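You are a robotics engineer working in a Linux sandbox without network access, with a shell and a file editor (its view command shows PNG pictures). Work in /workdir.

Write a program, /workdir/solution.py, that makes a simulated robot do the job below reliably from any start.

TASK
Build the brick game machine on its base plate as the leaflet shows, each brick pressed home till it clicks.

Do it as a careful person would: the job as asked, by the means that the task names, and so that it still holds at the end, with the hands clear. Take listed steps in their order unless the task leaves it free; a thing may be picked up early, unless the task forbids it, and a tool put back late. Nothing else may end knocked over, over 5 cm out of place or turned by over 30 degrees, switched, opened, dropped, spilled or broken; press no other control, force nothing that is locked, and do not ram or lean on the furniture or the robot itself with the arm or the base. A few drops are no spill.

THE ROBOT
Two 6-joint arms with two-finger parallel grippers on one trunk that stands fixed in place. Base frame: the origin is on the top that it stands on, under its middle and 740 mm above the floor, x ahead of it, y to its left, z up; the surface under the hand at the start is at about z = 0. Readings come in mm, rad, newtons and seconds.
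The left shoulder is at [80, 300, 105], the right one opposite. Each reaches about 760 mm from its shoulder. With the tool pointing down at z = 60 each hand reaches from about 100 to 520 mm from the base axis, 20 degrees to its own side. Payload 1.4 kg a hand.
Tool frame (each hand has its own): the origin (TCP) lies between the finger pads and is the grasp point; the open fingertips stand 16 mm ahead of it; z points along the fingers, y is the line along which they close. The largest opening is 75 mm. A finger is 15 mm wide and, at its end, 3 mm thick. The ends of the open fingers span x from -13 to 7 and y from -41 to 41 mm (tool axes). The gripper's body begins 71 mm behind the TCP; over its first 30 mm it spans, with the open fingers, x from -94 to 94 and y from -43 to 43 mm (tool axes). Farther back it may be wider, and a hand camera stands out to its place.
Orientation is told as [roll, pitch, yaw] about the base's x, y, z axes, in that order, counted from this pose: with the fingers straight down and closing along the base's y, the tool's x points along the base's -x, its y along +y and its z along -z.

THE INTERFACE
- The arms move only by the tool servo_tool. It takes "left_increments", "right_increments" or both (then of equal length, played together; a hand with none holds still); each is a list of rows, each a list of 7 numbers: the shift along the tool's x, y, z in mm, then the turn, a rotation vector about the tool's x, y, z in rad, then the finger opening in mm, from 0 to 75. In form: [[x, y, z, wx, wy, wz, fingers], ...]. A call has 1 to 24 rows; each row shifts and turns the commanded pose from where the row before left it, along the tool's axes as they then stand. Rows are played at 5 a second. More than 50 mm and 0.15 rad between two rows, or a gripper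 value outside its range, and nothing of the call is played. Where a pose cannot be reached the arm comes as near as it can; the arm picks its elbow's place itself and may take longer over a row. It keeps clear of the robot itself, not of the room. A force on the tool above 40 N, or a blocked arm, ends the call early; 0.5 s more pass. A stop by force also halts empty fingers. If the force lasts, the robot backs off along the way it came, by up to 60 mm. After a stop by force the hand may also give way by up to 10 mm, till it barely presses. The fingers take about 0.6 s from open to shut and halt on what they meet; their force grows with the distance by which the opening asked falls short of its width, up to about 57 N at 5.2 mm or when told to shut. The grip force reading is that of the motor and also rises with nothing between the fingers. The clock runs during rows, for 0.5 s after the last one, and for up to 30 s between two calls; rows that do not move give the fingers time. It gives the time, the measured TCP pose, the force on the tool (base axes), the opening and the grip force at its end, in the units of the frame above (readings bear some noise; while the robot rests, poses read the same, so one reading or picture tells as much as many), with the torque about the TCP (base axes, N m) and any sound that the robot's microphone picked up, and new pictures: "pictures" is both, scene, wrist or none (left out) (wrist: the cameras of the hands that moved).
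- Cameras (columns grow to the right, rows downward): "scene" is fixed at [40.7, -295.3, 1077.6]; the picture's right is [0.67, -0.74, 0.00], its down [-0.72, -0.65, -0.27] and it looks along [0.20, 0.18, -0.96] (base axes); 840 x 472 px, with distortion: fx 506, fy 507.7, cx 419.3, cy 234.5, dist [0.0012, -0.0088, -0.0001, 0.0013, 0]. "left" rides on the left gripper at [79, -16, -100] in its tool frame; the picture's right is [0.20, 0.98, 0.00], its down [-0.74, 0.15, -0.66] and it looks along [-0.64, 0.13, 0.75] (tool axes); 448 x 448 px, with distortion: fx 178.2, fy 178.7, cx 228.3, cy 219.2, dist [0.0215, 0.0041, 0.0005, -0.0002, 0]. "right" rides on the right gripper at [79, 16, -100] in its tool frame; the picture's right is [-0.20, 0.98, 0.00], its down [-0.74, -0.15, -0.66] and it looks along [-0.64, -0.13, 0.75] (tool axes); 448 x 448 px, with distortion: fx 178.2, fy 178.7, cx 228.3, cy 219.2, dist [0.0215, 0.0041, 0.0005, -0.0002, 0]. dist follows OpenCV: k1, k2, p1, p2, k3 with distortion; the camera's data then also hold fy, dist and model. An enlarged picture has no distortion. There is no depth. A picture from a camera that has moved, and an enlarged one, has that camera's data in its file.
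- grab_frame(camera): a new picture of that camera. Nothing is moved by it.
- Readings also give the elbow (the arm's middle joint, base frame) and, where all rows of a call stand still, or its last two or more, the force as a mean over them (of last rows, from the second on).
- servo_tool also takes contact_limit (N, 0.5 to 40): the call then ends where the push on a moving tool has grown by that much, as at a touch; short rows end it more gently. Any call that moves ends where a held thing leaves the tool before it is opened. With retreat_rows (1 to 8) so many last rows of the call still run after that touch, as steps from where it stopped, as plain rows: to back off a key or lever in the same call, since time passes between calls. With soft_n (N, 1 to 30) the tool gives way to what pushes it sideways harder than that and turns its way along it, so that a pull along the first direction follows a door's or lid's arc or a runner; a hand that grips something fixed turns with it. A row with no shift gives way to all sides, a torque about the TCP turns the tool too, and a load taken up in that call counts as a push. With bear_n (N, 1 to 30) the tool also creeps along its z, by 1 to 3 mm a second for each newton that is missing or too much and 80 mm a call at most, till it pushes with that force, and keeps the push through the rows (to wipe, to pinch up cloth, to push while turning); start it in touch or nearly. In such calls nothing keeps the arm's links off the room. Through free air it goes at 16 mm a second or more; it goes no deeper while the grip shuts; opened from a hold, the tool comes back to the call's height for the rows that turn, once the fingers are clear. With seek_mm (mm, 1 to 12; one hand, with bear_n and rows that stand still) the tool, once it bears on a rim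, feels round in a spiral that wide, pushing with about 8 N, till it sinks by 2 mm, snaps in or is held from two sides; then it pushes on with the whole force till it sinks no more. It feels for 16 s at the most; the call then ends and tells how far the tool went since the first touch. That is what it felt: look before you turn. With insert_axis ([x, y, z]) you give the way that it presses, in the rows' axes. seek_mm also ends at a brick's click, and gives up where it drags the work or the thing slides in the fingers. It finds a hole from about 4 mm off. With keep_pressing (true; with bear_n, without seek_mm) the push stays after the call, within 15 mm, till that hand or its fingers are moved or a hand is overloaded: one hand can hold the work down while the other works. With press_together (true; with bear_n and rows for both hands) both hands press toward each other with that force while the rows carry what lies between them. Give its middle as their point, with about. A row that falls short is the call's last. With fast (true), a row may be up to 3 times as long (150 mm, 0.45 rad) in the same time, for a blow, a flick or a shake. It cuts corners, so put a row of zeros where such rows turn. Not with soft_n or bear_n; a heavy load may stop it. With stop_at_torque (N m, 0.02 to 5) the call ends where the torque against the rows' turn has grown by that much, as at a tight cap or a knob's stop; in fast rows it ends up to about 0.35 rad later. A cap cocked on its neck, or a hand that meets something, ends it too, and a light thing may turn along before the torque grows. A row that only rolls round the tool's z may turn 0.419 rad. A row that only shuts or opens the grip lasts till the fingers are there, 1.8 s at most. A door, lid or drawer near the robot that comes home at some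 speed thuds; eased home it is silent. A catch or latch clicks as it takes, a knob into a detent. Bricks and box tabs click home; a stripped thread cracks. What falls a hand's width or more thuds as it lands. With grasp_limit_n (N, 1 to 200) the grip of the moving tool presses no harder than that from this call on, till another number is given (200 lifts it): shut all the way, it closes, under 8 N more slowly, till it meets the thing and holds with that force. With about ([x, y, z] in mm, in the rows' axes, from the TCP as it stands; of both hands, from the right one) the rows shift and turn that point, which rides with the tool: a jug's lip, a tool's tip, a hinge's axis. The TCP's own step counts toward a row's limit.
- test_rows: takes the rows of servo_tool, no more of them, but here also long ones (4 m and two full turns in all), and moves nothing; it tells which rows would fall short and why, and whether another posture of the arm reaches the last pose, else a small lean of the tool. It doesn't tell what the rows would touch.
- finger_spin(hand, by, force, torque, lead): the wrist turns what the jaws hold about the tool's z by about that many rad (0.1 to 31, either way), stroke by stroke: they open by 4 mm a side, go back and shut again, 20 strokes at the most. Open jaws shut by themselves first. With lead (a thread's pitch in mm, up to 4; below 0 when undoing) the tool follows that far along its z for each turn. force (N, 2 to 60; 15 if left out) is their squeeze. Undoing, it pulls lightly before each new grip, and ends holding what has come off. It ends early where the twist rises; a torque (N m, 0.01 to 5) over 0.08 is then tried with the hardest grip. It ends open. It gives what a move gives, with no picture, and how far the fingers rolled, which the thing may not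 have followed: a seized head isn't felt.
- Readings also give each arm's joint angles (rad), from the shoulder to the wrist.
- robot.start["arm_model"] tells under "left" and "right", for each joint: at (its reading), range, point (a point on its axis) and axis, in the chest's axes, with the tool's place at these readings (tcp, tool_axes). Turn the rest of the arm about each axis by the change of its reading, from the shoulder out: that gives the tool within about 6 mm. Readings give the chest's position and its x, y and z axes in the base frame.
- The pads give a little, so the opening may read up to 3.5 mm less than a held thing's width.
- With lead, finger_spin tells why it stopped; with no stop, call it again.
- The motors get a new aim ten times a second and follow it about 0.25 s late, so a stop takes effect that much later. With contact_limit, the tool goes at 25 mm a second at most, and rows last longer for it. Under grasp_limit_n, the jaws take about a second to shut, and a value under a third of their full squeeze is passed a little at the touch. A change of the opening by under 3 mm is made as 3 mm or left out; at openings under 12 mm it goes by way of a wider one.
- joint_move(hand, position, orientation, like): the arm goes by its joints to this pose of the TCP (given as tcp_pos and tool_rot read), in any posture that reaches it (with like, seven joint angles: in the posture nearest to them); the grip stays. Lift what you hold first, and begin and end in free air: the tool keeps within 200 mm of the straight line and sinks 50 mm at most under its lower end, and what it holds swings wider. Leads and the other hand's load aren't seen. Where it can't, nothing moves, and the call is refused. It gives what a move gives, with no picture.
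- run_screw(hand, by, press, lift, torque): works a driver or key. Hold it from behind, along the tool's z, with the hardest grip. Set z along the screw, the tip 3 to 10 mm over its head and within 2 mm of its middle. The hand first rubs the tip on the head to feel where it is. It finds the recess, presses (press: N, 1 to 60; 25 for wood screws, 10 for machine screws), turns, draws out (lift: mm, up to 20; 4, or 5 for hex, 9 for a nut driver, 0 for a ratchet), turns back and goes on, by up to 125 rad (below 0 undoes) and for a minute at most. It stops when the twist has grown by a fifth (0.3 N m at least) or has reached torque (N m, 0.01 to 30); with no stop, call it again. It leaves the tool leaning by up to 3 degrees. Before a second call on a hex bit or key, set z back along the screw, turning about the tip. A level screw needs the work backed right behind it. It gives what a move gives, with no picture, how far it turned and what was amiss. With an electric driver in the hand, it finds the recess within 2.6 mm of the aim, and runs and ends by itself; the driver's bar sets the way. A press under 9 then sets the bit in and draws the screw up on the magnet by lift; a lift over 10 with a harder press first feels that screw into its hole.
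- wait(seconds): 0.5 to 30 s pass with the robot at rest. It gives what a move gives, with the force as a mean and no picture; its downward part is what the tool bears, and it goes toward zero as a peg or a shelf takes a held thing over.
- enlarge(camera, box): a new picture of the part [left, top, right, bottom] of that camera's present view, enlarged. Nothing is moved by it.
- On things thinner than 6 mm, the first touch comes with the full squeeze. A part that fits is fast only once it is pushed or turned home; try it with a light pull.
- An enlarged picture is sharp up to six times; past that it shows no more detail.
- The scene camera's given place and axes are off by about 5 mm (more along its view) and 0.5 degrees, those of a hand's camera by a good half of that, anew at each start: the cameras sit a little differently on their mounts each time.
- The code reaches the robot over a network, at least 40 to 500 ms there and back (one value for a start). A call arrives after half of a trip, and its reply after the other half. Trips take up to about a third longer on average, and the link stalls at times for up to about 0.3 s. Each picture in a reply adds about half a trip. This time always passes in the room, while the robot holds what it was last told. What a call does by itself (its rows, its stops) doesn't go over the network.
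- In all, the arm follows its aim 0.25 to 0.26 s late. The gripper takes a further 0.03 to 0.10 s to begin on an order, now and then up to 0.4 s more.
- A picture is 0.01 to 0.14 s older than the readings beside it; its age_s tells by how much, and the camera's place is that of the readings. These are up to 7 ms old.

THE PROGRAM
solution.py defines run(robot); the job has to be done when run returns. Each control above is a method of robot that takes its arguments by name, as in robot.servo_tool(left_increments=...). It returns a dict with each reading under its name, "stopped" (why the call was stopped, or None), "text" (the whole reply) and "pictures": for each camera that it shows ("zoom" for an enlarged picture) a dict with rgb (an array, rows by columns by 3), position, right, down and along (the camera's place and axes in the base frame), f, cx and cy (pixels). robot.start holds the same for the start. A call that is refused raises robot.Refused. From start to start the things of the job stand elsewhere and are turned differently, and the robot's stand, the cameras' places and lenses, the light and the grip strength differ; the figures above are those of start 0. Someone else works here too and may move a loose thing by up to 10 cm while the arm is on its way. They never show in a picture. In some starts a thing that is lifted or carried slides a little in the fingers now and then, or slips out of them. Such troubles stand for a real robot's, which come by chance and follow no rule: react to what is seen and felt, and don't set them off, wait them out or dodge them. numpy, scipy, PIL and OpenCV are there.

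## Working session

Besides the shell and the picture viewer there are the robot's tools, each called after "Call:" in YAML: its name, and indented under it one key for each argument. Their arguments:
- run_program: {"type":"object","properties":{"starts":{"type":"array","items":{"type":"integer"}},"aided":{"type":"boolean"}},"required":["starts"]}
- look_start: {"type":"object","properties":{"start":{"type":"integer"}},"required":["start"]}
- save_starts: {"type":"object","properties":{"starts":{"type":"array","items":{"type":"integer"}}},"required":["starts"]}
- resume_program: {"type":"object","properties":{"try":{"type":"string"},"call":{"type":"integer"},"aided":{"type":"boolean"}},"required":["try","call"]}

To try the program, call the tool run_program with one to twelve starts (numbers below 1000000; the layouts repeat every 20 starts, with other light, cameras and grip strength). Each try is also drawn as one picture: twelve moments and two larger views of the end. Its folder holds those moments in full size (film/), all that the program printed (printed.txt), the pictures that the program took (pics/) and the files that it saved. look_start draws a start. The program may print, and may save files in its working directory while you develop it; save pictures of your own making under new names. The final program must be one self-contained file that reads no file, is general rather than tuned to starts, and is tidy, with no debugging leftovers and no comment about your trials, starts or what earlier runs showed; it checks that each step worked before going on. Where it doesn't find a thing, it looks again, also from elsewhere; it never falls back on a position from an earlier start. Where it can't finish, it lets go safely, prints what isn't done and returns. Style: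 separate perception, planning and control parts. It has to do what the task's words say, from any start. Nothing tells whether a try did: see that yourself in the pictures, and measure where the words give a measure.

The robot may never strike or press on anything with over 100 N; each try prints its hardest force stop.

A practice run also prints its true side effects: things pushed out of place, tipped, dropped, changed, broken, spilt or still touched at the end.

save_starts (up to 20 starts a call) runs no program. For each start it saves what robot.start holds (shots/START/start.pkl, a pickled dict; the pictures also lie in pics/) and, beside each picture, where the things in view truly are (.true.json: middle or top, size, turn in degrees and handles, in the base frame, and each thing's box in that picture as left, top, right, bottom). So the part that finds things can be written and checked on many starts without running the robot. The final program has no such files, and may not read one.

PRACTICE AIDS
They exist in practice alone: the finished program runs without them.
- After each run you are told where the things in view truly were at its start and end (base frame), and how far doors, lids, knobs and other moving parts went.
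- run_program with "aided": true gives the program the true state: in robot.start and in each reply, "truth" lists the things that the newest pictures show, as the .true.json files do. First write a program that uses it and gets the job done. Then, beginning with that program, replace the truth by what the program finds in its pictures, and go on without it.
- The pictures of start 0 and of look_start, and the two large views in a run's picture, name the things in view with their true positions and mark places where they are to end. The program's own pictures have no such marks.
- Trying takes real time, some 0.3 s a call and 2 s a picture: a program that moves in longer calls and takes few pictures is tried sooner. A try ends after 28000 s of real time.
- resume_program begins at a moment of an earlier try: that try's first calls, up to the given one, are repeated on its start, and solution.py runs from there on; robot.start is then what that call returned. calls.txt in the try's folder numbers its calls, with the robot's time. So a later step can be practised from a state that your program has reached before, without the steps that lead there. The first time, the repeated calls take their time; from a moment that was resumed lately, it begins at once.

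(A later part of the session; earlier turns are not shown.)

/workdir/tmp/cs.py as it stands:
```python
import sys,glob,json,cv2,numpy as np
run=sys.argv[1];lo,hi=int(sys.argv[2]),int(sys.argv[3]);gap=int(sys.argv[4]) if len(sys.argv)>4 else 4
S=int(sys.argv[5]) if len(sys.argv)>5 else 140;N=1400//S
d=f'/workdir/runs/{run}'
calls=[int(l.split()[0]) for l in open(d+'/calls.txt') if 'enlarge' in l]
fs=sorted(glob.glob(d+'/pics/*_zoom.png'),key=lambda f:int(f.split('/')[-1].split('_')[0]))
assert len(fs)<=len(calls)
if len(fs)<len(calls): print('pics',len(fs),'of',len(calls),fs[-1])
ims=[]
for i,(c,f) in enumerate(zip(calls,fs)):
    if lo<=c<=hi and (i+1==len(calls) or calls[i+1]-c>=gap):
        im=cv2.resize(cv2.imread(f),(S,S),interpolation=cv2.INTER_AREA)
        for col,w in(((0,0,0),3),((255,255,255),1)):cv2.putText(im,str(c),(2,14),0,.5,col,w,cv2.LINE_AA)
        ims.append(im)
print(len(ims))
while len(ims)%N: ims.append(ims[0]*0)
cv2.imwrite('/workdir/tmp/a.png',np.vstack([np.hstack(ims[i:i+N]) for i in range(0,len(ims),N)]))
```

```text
truly, at the end (base frame, mm): grey base plate middle [323.0, -138.0, 14.0], turned -124.0 degrees; purple two-by-four brick middle [337.0, -147.0, 46.0], turned 56.0 degrees; purple two-by-four brick middle [332.0, -125.0, 66.0], turned 146.0 degrees; black two-by-two brick middle [310.0, -129.0, 46.0], turned 56.0 degrees; purple two-by-four brick middle [310.0, -129.0, 27.0], turned 56.0 degrees; purple two-by-four brick middle [315.0, -152.0, 66.0], turned -34.0 degrees; purple one-by-four brick middle [343.0, -152.0, 85.0], turned -124.0 degrees; teal two-by-four sloped brick middle [324.0, -138.0, 85.0], turned 146.0 degrees; black two-by-four building plate middle [297.0, -120.0, 78.0], turned -124.0 degrees; red round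 brick middle [304.0, -96.0, 91.0], turned -108.0 degrees; white one-by-two building plate middle [281.0, -129.0, 85.0], turned -124.0 degrees; teal two-by-four brick middle [337.0, -147.0, 104.0], turned -124.0 degrees; purple one-by-four brick middle [343.0, -152.0, 123.0], turned -124.0 degrees; yellow two-by-four brick middle [324.0, -138.0, 123.0], turned -124.0 degrees; purple two-by-four building plate middle [337.0, -147.0, 136.0], turned -124.0 degrees; beige project board middle [375.0, -115.0, 5.0], turned -90.0 degrees
Step 2: the purple 2x4 brick is on
Step 2: the purple 2x4 brick is on
Step 3: the purple 2x4 brick is on
Step 3: the black 2x2 brick is on
Step 4: the purple 1x2 brick is on
Step 4: the purple 1x2 brick is on
Step 5: the purple 2x4 brick is on
Step 5: the purple 2x4 brick is on
Step 6: the purple 1x4 brick is on
Step 6: the teal sloped brick is on
Step 7: the black 2x4 plate is on
Step 8: the white 1x2 plate is on
Setback: the red round brick does not lie as it was seen before
Step 8: the red round brick is on
Step 9: the teal 2x4 brick is on
Step 10: the purple 1x4 brick is on
Step 10: the yellow 2x4 brick is on
Step 11: the purple 2x4 plate is on

start 1410: the program ran to its end; ended at 1672 s after 1303 calls; force stops 0; side effects: none; picture: runs/072_start1410/film.png
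truly, at the start (base frame, mm): grey base plate middle [349.0, -151.0, 14.0], turned -106.0 degrees; purple two-by-four brick middle [539.0, 191.0, 18.0], turned -43.0 degrees; purple two-by-four brick middle [314.0, 91.0, 21.0], turned 52.0 degrees; black two-by-two brick middle [269.0, 275.0, 21.0], turned -37.0 degrees; purple two-by-four brick middle [503.0, 275.0, 21.0], turned -19.0 degrees; purple one-by-two brick middle [215.0, -193.0, 18.0], turned 144.0 degrees; purple two-by-four brick middle [446.0, -5.0, 21.0], turned -127.0 degrees; purple two-by-four brick middle [407.0, 293.0, 19.0], turned 96.0 degrees; purple one-by-four brick middle [211.0, -354.0, 18.0], turned -162.0 degrees; teal two-by-four sloped brick middle [312.0, -401.0, 21.0], turned -177.0 degrees; black two-by-four building plate middle [443.0, -359.0, 14.0], turned -84.0 degrees; red round brick middle [197.0, 86.0, 12.0], turned 88.0 degrees; white one-by-two building plate middle [102.0, 147.0, 5.0], turned -172.0 degrees; teal two-by-four brick middle [365.0, -52.0, 21.0], turned -165.0 degrees; purple one-by-four brick middle [145.0, 44.0, 12.0], turned 134.0 degrees; yellow two-by-four brick middle [375.0, -398.0, 21.0], turned 96.0 degrees
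truly, at the end (base frame, mm): grey base plate middle [354.0, -136.0, 14.0], turned -115.0 degrees; purple two-by-four brick middle [347.0, -151.0, 66.0], turned -25.0 degrees; purple two-by-four brick middle [368.0, -143.0, 27.0], turned 65.0 degrees; black two-by-two brick middle [339.0, -130.0, 46.0], turned -25.0 degrees; purple two-by-four brick middle [368.0, -143.0, 46.0], turned -115.0 degrees; purple one-by-two brick middle [329.0, -151.0, 46.0], turned -25.0 degrees; purple two-by-four brick middle [339.0, -130.0, 27.0], turned -115.0 degrees; purple two-by-four brick middle [361.0, -122.0, 66.0], turned -25.0 degrees; purple one-by-four brick middle [376.0, -146.0, 123.0], turned -115.0 degrees; teal two-by-four sloped brick middle [354.0, -136.0, 85.0], turned 155.0 degrees; black two-by-four building plate middle [325.0, -123.0, 78.0], turned -115.0 degrees; red round brick middle [327.0, -98.0, 91.0], turned 154.0 degrees; white one-by-two building plate middle [311.0, -134.0, 85.0], turned 65.0 degrees; teal two-by-four brick middle [368.0, -143.0, 104.0], turned -115.0 degrees; purple one-by-four brick middle [376.0, -146.0, 85.0], turned 65.0 degrees; yellow two-by-four brick middle [354.0, -136.0, 123.0], turned 65.0 degrees
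Step 2: the purple 2x4 brick is on
Step 2: the purple 2x4 brick is on
Step 3: the purple 2x4 brick is on
Step 3: the black 2x2 brick is on
Step 4: the purple 1x2 brick is on
Step 4: the purple 1x2 brick is on
Step 5: the purple 2x4 brick is on
Step 5: the purple 2x4 brick is on
Step 6: the purple 1x4 brick is on
Step 6: the teal sloped brick is on
Step 7: the black 2x4 plate is on
Setback: a part of the model has come loose
Step 8: the white 1x2 plate is on
Step 8: the red round brick is on
Step 9: the teal 2x4 brick is on
Step 10: the purple 1x4 brick is on
Step 10: the yellow 2x4 brick is on
Step 11: the purple 2x4 plate is on

start 1412: the program ran to its end; ended at 1417 s after 1188 calls; force stops 0; side effects: none; picture: runs/072_start1412/film.png
truly, at the start (base frame, mm): grey base plate middle [336.0, -84.0, 14.0], turned 91.0 degrees; purple two-by-four brick middle [383.0, 24.0, 21.0], turned -68.0 degrees; purple two-by-four brick middle [371.0, 117.0, 21.0], turned 85.0 degrees; black two-by-two brick middle [385.0, -165.0, 21.0], turned -162.0 degrees; purple two-by-four brick middle [459.0, 239.0, 21.0], turned -48.0 degrees; purple one-by-two brick middle [243.0, -485.0, 21.0], turned -126.0 degrees; purple one-by-two brick middle [232.0, -82.0, 21.0], turned 88.0 degrees; purple two-by-four brick middle [458.0, -121.0, 21.0], turned -173.0 degrees; purple two-by-four brick middle [322.0, 104.0, 21.0], turned 92.0 degrees; purple one-by-four brick middle [146.0, -349.0, 12.0], turned -105.0 degrees; teal two-by-four sloped brick middle [396.0, -444.0, 21.0], turned 95.0 degrees; black two-by-four building plate middle [472.0, -405.0, 14.0], turned -63.0 degrees; red round brick middle [144.0, 189.0, 12.0], turned 52.0 degrees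; white one-by-two building plate middle [237.0, -131.0, 14.0], turned -157.0 degrees; teal two-by-four brick middle [321.0, -266.0, 21.0], turned 93.0 degrees; purple one-by-four brick middle [124.0, 78.0, 12.0], turned 135.0 degrees
truly, at the end (base frame, mm): grey base plate middle [333.0, -80.0, 14.0], turned 90.0 degrees; purple two-by-four brick middle [317.0, -80.0, 27.0], turned -90.0 degrees; purple two-by-four brick middle [333.0, -64.0, 66.0], turned -180.0 degrees; purple two-by-four brick middle [349.0, -80.0, 46.0], turned -90.0 degrees; purple one-by-two brick middle [317.0, -104.0, 46.0], turned 0.0 degrees; purple two-by-four brick middle [349.0, -80.0, 27.0], turned -90.0 degrees; purple two-by-four brick middle [333.0, -96.0, 66.0], turned -180.0 degrees; purple one-by-four brick middle [357.0, -80.0, 123.0], turned -90.0 degrees; teal two-by-four sloped brick middle [333.0, -80.0, 85.0], turned -180.0 degrees; black two-by-four building plate middle [301.0, -80.0, 78.0], turned -90.0 degrees; red round brick middle [293.0, -56.0, 91.0], turned 112.0 degrees; white one-by-two building plate middle [293.0, -96.0, 85.0], turned 90.0 degrees; teal two-by-four brick middle [349.0, -80.0, 104.0], turned 90.0 degrees; purple one-by-four brick middle [357.0, -80.0, 85.0], turned 90.0 degrees; yellow two-by-four brick middle [333.0, -80.0, 123.0], turned -90.0 degrees; purple two-by-four building plate middle [350.0, -80.0, 136.0], turned 90.0 degrees
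Step 2: the purple 2x4 brick is on
Step 2: the purple 2x4 brick is on
Step 3: the purple 2x4 brick is on
Step 3: the black 2x2 brick is on
Step 4: the purple 1x2 brick is on
Step 4: the purple 1x2 brick is on
Step 5: the purple 2x4 brick is on
Step 5: the purple 2x4 brick is on
Step 6: the purple 1x4 brick is on
Step 6: the teal sloped brick is on
Step 7: the black 2x4 plate is on
Step 8: the white 1x2 plate is on
Step 8: the red round brick is on
Step 9: the teal 2x4 brick is on
Step 10: the purple 1x4 brick is on
Step 10: the yellow 2x4 brick is on
Step 11: the purple 2x4 plate is on

start 1415: the program ran to its end; ended at 1536 s after 1270 calls; force stops 0; side effects: none; picture: runs/072_start1415/film.png
truly, at the start (base frame, mm): grey base plate middle [349.0, 38.0, 14.0], turned 94.0 degrees; purple two-by-four brick middle [529.0, 269.0, 20.0], turned -13.0 degrees; purple two-by-four brick middle [385.0, 379.0, 21.0], turned -17.0 degrees; black two-by-two brick middle [372.0, 125.0, 21.0], turned 55.0 degrees; purple two-by-four brick middle [383.0, 282.0, 21.0], turned 41.0 degrees; purple one-by-two brick middle [288.0, -392.0, 21.0], turned 28.0 degrees; purple one-by-two brick middle [156.0, 140.0, 12.0], turned -151.0 degrees; purple two-by-four brick middle [460.0, -23.0, 21.0], turned -61.0 degrees; purple two-by-four brick middle [398.0, 186.0, 21.0], turned -167.0 degrees; purple one-by-four brick middle [228.0, -357.0, 21.0], turned -99.0 degrees; teal two-by-four sloped brick middle [317.0, -291.0, 21.0], turned -5.0 degrees; black two-by-four building plate middle [360.0, -176.0, 14.0], turned -143.0 degrees; red round brick middle [141.0, 232.0, 12.0], turned -72.0 degrees; white one-by-two building plate middle [187.0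, 0.0, 5.0], turned -112.0 degrees; teal two-by-four brick middle [370.0, -258.0, 21.0], turned -80.0 degrees; purple one-by-four brick middle [217.0, 193.0, 19.0], turned 22.0 degrees
truly, at the end (base frame, mm): grey base plate middle [351.0, 37.0, 14.0], turned 95.0 degrees; purple two-by-four brick middle [352.0, 21.0, 66.0], turned -175.0 degrees; purple two-by-four brick middle [367.0, 38.0, 27.0], turned -85.0 degrees; black two-by-two brick middle [335.0, 35.0, 46.0], turned 5.0 degrees; purple two-by-four brick middle [350.0, 53.0, 66.0], turned 5.0 degrees; purple one-by-two brick middle [333.0, 59.0, 46.0], turned -175.0 degrees; purple two-by-four brick middle [335.0, 35.0, 27.0], turned -85.0 degrees; purple two-by-four brick middle [367.0, 38.0, 46.0], turned 95.0 degrees; purple one-by-four brick middle [375.0, 39.0, 85.0], turned 95.0 degrees; teal two-by-four sloped brick middle [351.0, 37.0, 85.0], turned -175.0 degrees; black two-by-four building plate middle [319.0, 34.0, 78.0], turned -85.0 degrees; red round brick middle [309.0, 57.0, 91.0], turned 151.0 degrees; white one-by-two building plate middle [312.0, 18.0, 85.0], turned -85.0 degrees; teal two-by-four brick middle [367.0, 38.0, 104.0], turned 95.0 degrees; purple one-by-four brick middle [375.0, 39.0, 123.0], turned -85.0 degrees; yellow two-by-four brick middle [351.0, 37.0, 123.0], turned 95.0 degrees
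Step 2: the purple 2x4 brick is on
Step 2: the purple 2x4 brick is on
Step 3: the purple 2x4 brick is on
Step 3: the black 2x2 brick is on
Step 4: the purple 1x2 brick is on
Step 4: the purple 1x2 brick is on
Step 5: the purple 2x4 brick is on
Step 5: the purple 2x4 brick is on
Step 6: the purple 1x4 brick is on
Step 6: the teal sloped brick is on
Step 7: the black 2x4 plate is on
Step 8: the white 1x2 plate is on
Step 8: the red round brick is on
Step 9: the teal 2x4 brick is on
Step 10: the purple 1x4 brick is on
Step 10: the yellow 2x4 brick is on
Step 11: the purple 2x4 plate is on

start 1418: the program ran to its end; ended at 1813 s after 1360 calls; force stops 0; side effects: none; picture: runs/072_start1418/film.png
truly, at the start (base frame, mm): grey base plate middle [272.0, -10.0, 14.0], turned 105.0 degrees; purple two-by-four brick middle [268.0, 194.0, 21.0], turned 41.0 degrees; purple two-by-four brick middle [423.0, 291.0, 21.0], turned -172.0 degrees; black two-by-two brick middle [348.0, 171.0, 21.0], turned 120.0 degrees; purple two-by-four brick middle [341.0, 287.0, 21.0], turned 113.0 degrees; purple one-by-two brick middle [250.0, -364.0, 21.0], turned -106.0 degrees; purple one-by-two brick middle [61.0, -126.0, 12.0], turned -17.0 degrees; purple two-by-four brick middle [431.0, 169.0, 21.0], turned -170.0 degrees; purple two-by-four brick middle [313.0, 376.0, 20.0], turned -69.0 degrees; purple one-by-four brick middle [184.0, -303.0, 21.0], turned 110.0 degrees; teal two-by-four sloped brick middle [312.0, -354.0, 21.0], turned 139.0 degrees; black two-by-four building plate middle [435.0, -291.0, 14.0], turned -22.0 degrees; red round brick middle [164.0, 219.0, 12.0], turned 19.0 degrees; white one-by-two building plate middle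 [130.0, 153.0, 5.0], turned -73.0 degrees; teal two-by-four brick middle [277.0, -189.0, 21.0], turned -50.0 degrees; purple one-by-four brick middle [189.0, 137.0, 21.0], turned 83.0 degrees
truly, at the end (base frame, mm): grey base plate middle [276.0, -2.0, 14.0], turned 108.0 degrees; purple two-by-four brick middle [261.0, -7.0, 27.0], turned 108.0 degrees; purple two-by-four brick middle [291.0, 3.0, 46.0], turned 108.0 degrees; black two-by-two brick middle [261.0, -7.0, 46.0], turned 108.0 degrees; purple two-by-four brick middle [291.0, 3.0, 27.0], turned 108.0 degrees; purple one-by-two brick middle [253.0, 16.0, 46.0], turned 18.0 degrees; purple one-by-two brick middle [268.0, -30.0, 46.0], turned -162.0 degrees; purple two-by-four brick middle [271.0, 13.0, 66.0], turned -162.0 degrees; purple two-by-four brick middle [281.0, -17.0, 66.0], turned -162.0 degrees; purple one-by-four brick middle [299.0, 6.0, 85.0], turned -72.0 degrees; teal two-by-four sloped brick middle [276.0, -2.0, 85.0], turned -162.0 degrees; black two-by-four building plate middle [245.0, -12.0, 78.0], turned 108.0 degrees; red round brick middle [230.0, 9.0, 91.0], turned -28.0 degrees; white one-by-two building plate middle [243.0, -29.0, 85.0], turned -72.0 degrees; teal two-by-four brick middle [291.0, 3.0, 104.0], turned 108.0 degrees; purple one-by-four brick middle [299.0, 6.0, 123.0], turned 108.0 degrees
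Step 2: the purple 2x4 brick is on
Step 2: the purple 2x4 brick is on
Step 3: the purple 2x4 brick is on
Setback: the black 2x2 brick does not lie as it was seen before
Step 3: the black 2x2 brick is on
Step 4: the purple 1x2 brick is on
Step 4: the purple 1x2 brick is on
Step 5: the purple 2x4 brick is on
Step 5: the purple 2x4 brick is on
Step 6: the purple 1x4 brick is on
Step 6: the teal sloped brick is on
Step 7: the black 2x4 plate is on
Step 8: the white 1x2 plate is on
Step 8: the red round brick is on
Step 9: the teal 2x4 brick is on
Setback: the purple 1x4 brick does not lie as it was seen before
Step 10: the purple 1x4 brick is on
Step 10: the yellow 2x4 brick is on
Step 11: the purple 2x4 plate is on

start 1500: the program ran to its end; ended at 1848 s after 1279 calls; force stops 1, the hardest at 40 N; side effects: none; picture: runs/072_start1500/film.png
truly, at the start (base frame, mm): grey base plate middle [312.0, -235.0, 14.0], turned -80.0 degrees; purple two-by-four brick middle [379.0, 136.0, 21.0], turned 146.0 degrees; purple two-by-four brick middle [501.0, 166.0, 21.0], turned -173.0 degrees; black two-by-two brick middle [336.0, -119.0, 21.0], turned 75.0 degrees; purple two-by-four brick middle [506.0, 18.0, 21.0], turned 79.0 degrees; purple one-by-two brick middle [89.0, -455.0, 12.0], turned 110.0 degrees; purple one-by-two brick middle [200.0, -288.0, 8.0], turned -95.0 degrees; purple two-by-four brick middle [486.0, -87.0, 21.0], turned -148.0 degrees; purple two-by-four brick middle [216.0, 164.0, 17.0], turned -91.0 degrees; purple one-by-four brick middle [229.0, -538.0, 21.0], turned 55.0 degrees; teal two-by-four sloped brick middle [368.0, -458.0, 21.0], turned 128.0 degrees; black two-by-four building plate middle [387.0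, -106.0, 14.0], turned -88.0 degrees; red round brick middle [211.0, 17.0, 8.0], turned 88.0 degrees; white one-by-two building plate middle [156.0, -57.0, 5.0], turned -43.0 degrees; teal two-by-four brick middle [371.0, -546.0, 21.0], turned -122.0 degrees; purple one-by-four brick middle [261.0, -129.0, 21.0], turned 0.0 degrees
truly, at the end (base frame, mm): grey base plate middle [315.0, -233.0, 14.0], turned -80.0 degrees; purple two-by-four brick middle [330.0, -230.0, 46.0], turned 100.0 degrees; purple two-by-four brick middle [318.0, -249.0, 66.0], turned -170.0 degrees; purple two-by-four brick middle [312.0, -217.0, 66.0], turned -170.0 degrees; purple one-by-two brick middle [303.0, -260.0, 46.0], turned -170.0 degrees; teal two-by-four sloped brick middle [315.0, -233.0, 85.0], turned -170.0 degrees; black two-by-four building plate middle [283.0, -239.0, 78.0], turned -80.0 degrees; red round brick middle [271.0, -216.0, 91.0], turned -138.0 degrees; white one-by-two building plate middle [278.0, -256.0, 85.0], turned -80.0 degrees; teal two-by-four brick middle [331.0, -230.0, 104.0], turned -80.0 degrees; yellow two-by-four brick middle [315.0, -233.0, 123.0], turned 100.0 degrees; purple two-by-four building plate middle [331.0, -230.0, 136.0], turned 100.0 degrees; beige project board middle [376.0, -217.0, 5.0], turned -90.0 degrees
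Step 2: the purple 2x4 brick is on
Step 2: the purple 2x4 brick is on
Step 3: the purple 2x4 brick is on
Step 3: the black 2x2 brick is on
Step 4: the purple 1x2 brick is on
Setback: the purple 1x2 brick does not lie as it was seen before
Step 4: the purple 1x2 brick is on
Step 5: the purple 2x4 brick is on
Step 5: the purple 2x4 brick is on
Step 6: the purple 1x4 brick is on
Step 6: the teal sloped brick is on
Step 7: the black 2x4 plate is on
Setback: a part of the model has come loose
Step 8: the white 1x2 plate is on
Step 8: the red round brick is on
Step 9: the teal 2x4 brick is on
Step 10: the purple 1x4 brick is on
Step 10: the yellow 2x4 brick is on
Step 11: the purple 2x4 plate is on

start 1511: the program ran to its end; ended at 1701 s after 1307 calls; force stops 0; side effects: none; picture: runs/072_start1511/film.png
truly, at the start (base frame, mm): grey base plate middle [330.0, -62.0, 14.0], turned 86.0 degrees; purple two-by-four brick middle [445.0, 290.0, 20.0], turned -124.0 degrees; purple two-by-four brick middle [371.0, 275.0, 21.0], turned 90.0 degrees; black two-by-two brick middle [399.0, 34.0, 21.0], turned -59.0 degrees; purple two-by-four brick middle [520.0, 167.0, 21.0], turned 84.0 degrees; purple one-by-two brick middle [288.0, -460.0, 21.0], turned 150.0 degrees; purple one-by-two brick middle [199.0, -23.0, 8.0], turned -92.0 degrees; purple two-by-four brick middle [481.0, 71.0, 21.0], turned -3.0 degrees; purple two-by-four brick middle [427.0, 190.0, 21.0], turned -37.0 degrees; purple one-by-four brick middle [96.0, -459.0, 12.0], turned 2.0 degrees; teal two-by-four sloped brick middle [313.0, -387.0, 21.0], turned -174.0 degrees; black two-by-four building plate middle [335.0, -201.0, 14.0], turned 65.0 degrees; red round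 brick middle [187.0, -228.0, 12.0], turned -60.0 degrees; white one-by-two building plate middle [218.0, 132.0, 12.0], turned 170.0 degrees; teal two-by-four brick middle [488.0, -348.0, 21.0], turned 131.0 degrees; purple one-by-four brick middle [230.0, 214.0, 21.0], turned 118.0 degrees
truly, at the end (base frame, mm): grey base plate middle [326.0, -60.0, 14.0], turned 86.0 degrees; purple two-by-four brick middle [325.0, -76.0, 66.0], turned 176.0 degrees; purple two-by-four brick middle [342.0, -61.0, 27.0], turned -94.0 degrees; purple two-by-four brick middle [327.0, -44.0, 66.0], turned -4.0 degrees; purple two-by-four brick middle [342.0, -61.0, 46.0], turned -94.0 degrees; purple two-by-four brick middle [310.0, -59.0, 27.0], turned -94.0 degrees; purple one-by-four brick middle [350.0, -62.0, 85.0], turned 86.0 degrees; teal two-by-four sloped brick middle [326.0, -60.0, 85.0], turned 176.0 degrees; black two-by-four building plate middle [294.0, -58.0, 78.0], turned 86.0 degrees; red round brick middle [288.0, -33.0, 91.0], turned 16.0 degrees; white one-by-two building plate middle [285.0, -73.0, 85.0], turned 86.0 degrees; teal two-by-four brick middle [342.0, -61.0, 104.0], turned -94.0 degrees; purple one-by-four brick middle [350.0, -62.0, 123.0], turned 86.0 degrees; yellow two-by-four brick middle [326.0, -60.0, 123.0], turned -94.0 degrees; purple two-by-four building plate middle [342.0, -61.0, 136.0], turned 86.0 degrees; beige project board middle [375.0, -115.0, 5.0], turned -90.0 degrees
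Setback: the purple 2x4 brick does not lie as it was seen before
Step 2: the purple 2x4 brick is on
Step 2: the purple 2x4 brick is on
Step 3: the purple 2x4 brick is on
Step 3: the black 2x2 brick is on
Step 4: the purple 1x2 brick is on
Step 4: the purple 1x2 brick is on
Step 5: the purple 2x4 brick is on
Step 5: the purple 2x4 brick is on
Step 6: the purple 1x4 brick is on
Step 6: the teal sloped brick is on
Step 7: the black 2x4 plate is on
Step 8: the white 1x2 plate is on
Step 8: the red round brick is on
Step 9: the teal 2x4 brick is on
Step 10: the purple 1x4 brick is on
Step 10: the yellow 2x4 brick is on
Step 11: the purple 2x4 plate is on

start 1516: the program ran to its end; ended at 2095 s after 1404 calls; force stops 0; side effects: none; picture: runs/072_start1516/film.png
truly, at the start (base frame, mm): grey base plate middle [265.0, -69.0, 14.0], turned -111.0 degrees; purple two-by-four brick middle [398.0, 352.0, 17.0], turned 9.0 degrees; purple two-by-four brick middle [277.0, 342.0, 19.0], turned 125.0 degrees; purple two-by-four brick middle [465.0, 215.0, 21.0], turned -3.0 degrees; purple one-by-two brick middle [211.0, -308.0, 21.0], turned -97.0 degrees; purple one-by-two brick middle [161.0, -268.0, 17.0], turned 149.0 degrees; purple two-by-four brick middle [409.0, 101.0, 21.0], turned 129.0 degrees; purple two-by-four brick middle [272.0, 154.0, 21.0], turned 92.0 degrees; purple one-by-four brick middle [154.0, -437.0, 8.0], turned 78.0 degrees; teal two-by-four sloped brick middle [434.0, -305.0, 21.0], turned 84.0 degrees; black two-by-four building plate middle [286.0, -331.0, 14.0], turned 91.0 degrees; red round brick middle [147.0, 53.0, 8.0], turned 88.0 degrees; white one-by-two building plate middle [165.0, -5.0, 11.0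], turned 132.0 degrees; teal two-by-four brick middle [371.0, -404.0, 21.0], turned -123.0 degrees; purple one-by-four brick middle [131.0, 103.0, 12.0], turned 3.0 degrees; yellow two-by-four brick middle [353.0, -194.0, 21.0], turned -41.0 degrees
truly, at the end (base frame, mm): grey base plate middle [268.0, -64.0, 14.0], turned -111.0 degrees; purple two-by-four brick middle [263.0, -79.0, 66.0], turned 159.0 degrees; purple two-by-four brick middle [274.0, -49.0, 66.0], turned -21.0 degrees; purple two-by-four brick middle [283.0, -70.0, 46.0], turned -111.0 degrees; purple two-by-four brick middle [254.0, -58.0, 27.0], turned 69.0 degrees; purple one-by-four brick middle [291.0, -73.0, 123.0], turned -111.0 degrees; teal two-by-four sloped brick middle [268.0, -64.0, 85.0], turned 159.0 degrees; black two-by-four building plate middle [239.0, -52.0, 78.0], turned 69.0 degrees; red round brick middle [240.0, -27.0, 91.0], turned 176.0 degrees; white one-by-two building plate middle [225.0, -64.0, 85.0], turned -112.0 degrees; teal two-by-four brick middle [283.0, -70.0, 104.0], turned -111.0 degrees; purple one-by-four brick middle [291.0, -73.0, 85.0], turned -111.0 degrees; yellow two-by-four brick middle [268.0, -64.0, 123.0], turned -111.0 degrees; purple two-by-four building plate middle [283.0, -70.0, 136.0], turned 69.0 degrees; beige project board middle [325.0, -65.0, 5.0], turned -90.0 degrees
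Step 2: the purple 2x4 brick is on
Step 2: the purple 2x4 brick is on
Step 3: the purple 2x4 brick is on
Step 3: the black 2x2 brick is on
Step 4: the purple 1x2 brick is on
Setback: a part of the model has come loose
Step 4: the purple 1x2 brick is on
Step 5: the purple 2x4 brick is on
Step 5: the purple 2x4 brick is on
Step 6: the purple 1x4 brick is on
Step 6: the teal sloped brick is on
Step 7: the black 2x4 plate is on
Step 8: the white 1x2 plate is on
Step 8: the red round brick is on
Step 9: the teal 2x4 brick is on
Step 10: the purple 1x4 brick is on
Step 10: the yellow 2x4 brick is on
Step 11: the purple 2x4 plate is on

start 1517: the program ran to its end; ended at 2046 s after 1355 calls; force stops 0; side effects: none; picture: runs/072_start1517/film.png
truly, at the start (base frame, mm): grey base plate middle [371.0, -239.0, 14.0], turned 160.0 degrees; purple two-by-four brick middle [338.0, 85.0, 21.0], turned -150.0 degrees; purple two-by-four brick middle [451.0, 192.0, 19.0], turned -65.0 degrees; black two-by-two brick middle [314.0, -114.0, 21.0], turned -57.0 degrees; purple two-by-four brick middle [516.0, 83.0, 21.0], turned 101.0 degrees; purple one-by-two brick middle [309.0, -589.0, 21.0], turned 92.0 degrees; purple one-by-two brick middle [277.0, -394.0, 21.0], turned -106.0 degrees; purple two-by-four brick middle [498.0, -55.0, 21.0], turned 77.0 degrees; purple two-by-four brick middle [260.0, 212.0, 17.0], turned -45.0 degrees; purple one-by-four brick middle [119.0, -494.0, 12.0], turned 75.0 degrees; teal two-by-four sloped brick middle [459.0, -472.0, 21.0], turned 173.0 degrees; black two-by-four building plate middle [336.0, -373.0, 14.0], turned 73.0 degrees; red round brick middle [209.0, 122.0, 8.0], turned 90.0 degrees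; white one-by-two building plate middle [191.0, -91.0, 5.0], turned 87.0 degrees; teal two-by-four brick middle [404.0, -59.0, 21.0], turned -3.0 degrees; purple one-by-four brick middle [209.0, 34.0, 18.0], turned 138.0 degrees
truly, at the end (base frame, mm): grey base plate middle [379.0, -241.0, 14.0], turned 162.0 degrees; purple two-by-four brick middle [363.0, -236.0, 27.0], turned 72.0 degrees; purple two-by-four brick middle [374.0, -256.0, 66.0], turned -18.0 degrees; black two-by-two brick middle [363.0, -236.0, 46.0], turned -108.0 degrees; purple two-by-four brick middle [394.0, -246.0, 46.0], turned 72.0 degrees; purple one-by-two brick middle [356.0, -259.0, 46.0], turned 162.0 degrees; purple one-by-two brick middle [371.0, -213.0, 46.0], turned -18.0 degrees; purple two-by-four brick middle [394.0, -246.0, 27.0], turned 72.0 degrees; purple one-by-four brick middle [401.0, -249.0, 85.0], turned -108.0 degrees; teal two-by-four sloped brick middle [379.0, -241.0, 85.0], turned 162.0 degrees; black two-by-four building plate middle [348.0, -231.0, 78.0], turned 72.0 degrees; red round brick middle [348.0, -206.0, 91.0], turned 34.0 degrees; white one-by-two building plate middle [336.0, -244.0, 85.0], turned 72.0 degrees; teal two-by-four brick middle [394.0, -246.0, 104.0], turned 72.0 degrees; purple one-by-four brick middle [401.0, -249.0, 123.0], turned 72.0 degrees; yellow two-by-four brick middle [379.0, -241.0, 123.0], turned -108.0 degrees
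Step 2: the purple 2x4 brick is on
Step 2: the purple 2x4 brick is on
Step 3: the purple 2x4 brick is on
Step 3: the black 2x2 brick is on
Step 4: the purple 1x2 brick is on
Step 4: the purple 1x2 brick is on
Step 5: the purple 2x4 brick is on
Step 5: the purple 2x4 brick is on
Step 6: the purple 1x4 brick is on
Step 6: the teal sloped brick is on
Step 7: the black 2x4 plate is on
Step 8: the white 1x2 plate is on
Step 8: the red round brick is on
Step 9: the teal 2x4 brick is on
Step 10: the purple 1x4 brick is on
Step 10: the yellow 2x4 brick is on
Step 11: the purple 2x4 plate is on
Not confirmed: 1 of the parts gave no click, even when pressed again
```

```bash
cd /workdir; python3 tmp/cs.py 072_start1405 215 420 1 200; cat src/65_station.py
```

```text
77


# =============================================================================
# Control: taking the arms about the table and looking around
# =============================================================================

class Station:
    """Both arms and what they know of the table. One arm works while the other is parked."""

    def __init__(self, robot):
        self.sounds = []
        self.arms = [Arm(robot, hand, self.sounds) for hand in HANDS]
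        self.world = World()
        self.scans = itertools.count()
        self.last_driven = None

    def space(self, arm, without=None):
        return Space(arm, self.arms, self.world, [thing for thing in self.world.things if thing is not without])

    def obstacles(self, with_model=True):
        return solids(stand_blocks(self.arms) + (self.world.model.blocks if with_model else []))

    def working_arm_first(self):
        return sorted(self.arms, key=lambda arm: -norm(arm.q - PARKED))

    def _take_over(self, arm):
        if arm is not self.last_driven:
            arm.reset_aim()
            self.last_driven = arm

    def _go(self, arm, q):
        self._take_over(arm)
        load = arm.held.extremes if arm.held else NO_LOAD
        for _ in range(3):
            if arm.follow(self.space(arm).route(arm.q, q, max(arm.opening, arm.fingers), load)):
                return
            arm.swing_up(20)
        raise OutOfReach(f"the {arm.hand} arm finds no way")

    def park(self, arm):
        if np.abs(arm.q - PARKED).max() > 0.08:
            self._go(arm, PARKED)

    def travel(self, arm, q, opening=None):
        """Takes an arm to a posture. Its fingers, if empty, go to the opening once they have room for that."""
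        for other in self.arms:
            if other is not arm:
                self.park(other)
        if opening is not None and not arm.held:
            space = self.space(arm)
            if min(space.room_clearance(arm.q, each) for each in np.linspace(arm.opening, opening, 5)) < 0:
                self._take_over(arm)
                arm.swing_up(25)
            arm.fingers = opening
        self._go(arm, q)

    def can_take(self, move):
        """Asks the robot whether it lets the hand come to a grasp, if that lies close to the robot itself."""
        arm, opening, tool = move.arm, move.grasp.opening, move.piece.frame @ move.grasp.tool
        q, above = (arm.calibration.solve(shift(height * Z) @ tool) for height in (0, STANDOFF))
        space = self.space(arm)
        if min(space.own_clearance(q, opening), space.own_clearance(above, opening)) > 30:
            return True
        for each in self.working_arm_first():
            self.park(each)
        self._take_over(arm)
        arm.grip(opening)
        drawn_back = np.r_[above[0], DRAWN_BACK, above[5]]
        way = [*np.linspace(arm.aim, drawn_back, 3)[1:], *np.linspace(drawn_back, above, 4)[1:-1]]
        return arm.allows(way, [above, above + arm.lead(above - drawn_back), q + arm.lead(q - above),
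                                q + arm.lead(arm.SHOULDER), q + arm.lead(above - q)])

    def measure_mount(self, arm):
        """Finds how the camera sits on the hand, against backgrounds until one shows the fingertips well."""
        results = []
        for x, y in ((330, 260), (300, 190), (380, 200), (270, 280)):
            self.travel(arm, arm.posture(tool_pose([x, arm.side * y, 110])))
            tips = np.concatenate([solid.corners for solid in finger_solids(FULL_OPENING, 1)])
            results.append(mount_from_fingertips(arm.look(apply(arm.tool, tips), 20)))
            if results[-1][1] > 0.5:
                break
        arm.calibration.set_mount(max(results, key=lambda result: result[1])[0])

    def scan(self, near, far):
        """Views of the table between near and far to each arm's side; no far means past the board's end."""
        views, board = [], self.world.board
        for arm in self.working_arm_first():
            cells = table_cells(arm.side, near, far or board.extent(arm.side) + 70)
            for q, area in self.space(arm).cover(cells, next(self.scans)) if len(cells) else ():
                self.travel(arm, q, FULL_OPENING)
                views.append(arm.take(area))
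        return views

    def _views(self, arm, postures, points, margin=12.0):
        """A view of the points from each of the postures that the arm gets to."""
        for q in postures:
            try:
                self.travel(arm, q, FULL_OPENING)
            except OutOfReach:
                continue
            yield arm.look(points, margin)

    def overviews(self, centre, radius):
        """Views of the surroundings of a point, one after the other and each from elsewhere."""
        for arm in sorted(self.arms, key=lambda arm: norm(arm.chain.base - centre)):
            yield from self._views(arm, self.space(arm).diverse_viewpoints(centre, 3, (240, 300, 380)), centre + ring(8) * radius)

    def _plate_sightings(self, plate):
        sightings = []
        for arm in self.working_arm_first():
            postures = self.space(arm).diverse_viewpoints(plate.centre, 6, (200, 260, 320, 380))
            for view in self._views(arm, sorted(postures, key=lambda q: q[5]), plate.extremes, 25):
                found = Finder(view.picture(), None, self.obstacles(False)).find([plate.shape])
                sightings += [Sighting(view, thing) for thing in found if thing.score > SURE]
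        return sightings

    def _still_there(self, sighting):
        """Whether a second look from the same place shows the base plate as the sighting did."""
        arm, plate = next(arm for arm in self.arms if arm.calibration is sighting.view.calibration), sighting.thing
        self.travel(arm, sighting.view.q)
        seen = refit_model(arm.look(plate.extremes, 25).picture(), plate, plate.shape.centre, True)
        return seen.score > FAIR_FIT and norm((seen.centre - plate.centre)[:2]) < 7

    def _piece_sightings(self, views, least_score, kinds=KIT):
        obstacles = self.obstacles()
        return group_sightings([Sighting(view, thing) for view in views
                                for thing in pieces_in(view, self.world.board, obstacles, kinds)
                                if thing.score > least_score], 35)

    def survey(self):
        """Calibrates arms and cameras, and finds base plate, board and pieces."""
        world, calibrations = self.world, [arm.calibration for arm in self.arms]
        for arm in self.arms:
            self.measure_mount(arm)
        views = self.scan(-100, 390)
        plates = [thing for view in views
                  for thing in Finder(view.picture(), None, self.obstacles(False)).find([model_shape(LEAFLET[:1])])]
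        for plate in sorted(plates, key=lambda thing: -thing.score)[:3]:
            sightings = self._plate_sightings(plate)
            if len(sightings) >= 5:
                break
        else:
            raise Setback("the base plate was not found")
        if not self._still_there(sightings[0]):
            raise Setback("the base plate was moved while it was measured")
        world.model = Thing(model_shape(LEAFLET[:1]), calibrate(calibrations, sightings))
        world.board = find_board((view.picture() for view in views), world.model)
        views += self.scan(400, None)
        world.model.frame = calibrate(calibrations, sightings, self._piece_sightings(views, 0.65))
        world.board = find_board((view.picture() for view in views), world.model)
        world.pieces = [group[0].thing for group in self._piece_sightings(views, SURE - 0.02)]

    def look_around(self, centre, kind):
        """Takes stock of the pieces near a point, from more sides as long as none of the kind shows."""
        for view in self.overviews(centre, 130):
            found = [group[0].thing for group in self._piece_sightings([view], SURE - 0.02)]
            self.world.renew(found)
            if any(thing.kind is kind and norm(thing.centre - centre) < 130 for thing in found):
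                return

    def search_table(self, kind):
        """Looks over the whole table for a piece of this kind, then more closely at whatever may be one."""
        likely = [group[0].thing for group in self._piece_sightings(self.scan(-100, None), 0.4, [kind])]
        self.world.renew([thing for thing in likely if thing.score > SURE])
        for thing in sorted(likely, key=lambda thing: thing.kind.look != kind.look)[:6]:
            if not any(piece.kind is kind for piece in self.world.pieces):
                self.look_around(thing.centre, kind)

    def find_model(self):
        """Finds the model anew, as it may have been moved or have lost its last parts: nearby, then on the whole table."""
        def views():
            yield from ((view, heading(model.frame)) for view in self.overviews(model.centre, 150))
            yield from ((view, None) for view in self.scan(-100, None))

        model = self.world.model
        shapes = list(dict.fromkeys(model.shape.minus(model.shape.parts[:0:-1][:count]) for count in (0, 1, 3)))
        for view, about in views():
            found = Finder(view.picture(), self.world.board, self.obstacles(False)).find(shapes, about)
            best = max(found, key=lambda thing: thing.score, default=None)
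            if best and best.score > 0.62:
                model.frame = best.frame
                return
        raise ModelMoved("the model was not found")

    def inspect_model(self):
        """Checks the uncovered parts. One that no view shows in its place counts as a loose piece again."""
        model = self.world.model
        doubtful, strays, located = model.shape.uncovered(), {}, False
        for view in self.overviews(model.centre, 75) if doubtful else ():
            picture = view.picture()
            seen = refit_model(picture, model, model.shape.centre, True)
            if seen.score < FAIR_FIT:
                continue
            model.frame, located = seen.frame, True
            for part in list(doubtful):
                piece, in_place = part_as_seen(picture, model, part)
                strays[part] = strays.get(part) or piece
                if in_place:
                    doubtful.remove(part)
            if not doubtful:
                break
        if doubtful and not located:
            raise ModelMoved("the model is not where it was")
        model.shape = model.shape.minus(doubtful)
        for part in doubtful:
            print(f"The {part.kind.name} is not in its place")
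            if strays[part]:
                self.world.pieces.append(strays[part])
            else:
                self.look_around(model.frame[:3, 3], part.kind)
```

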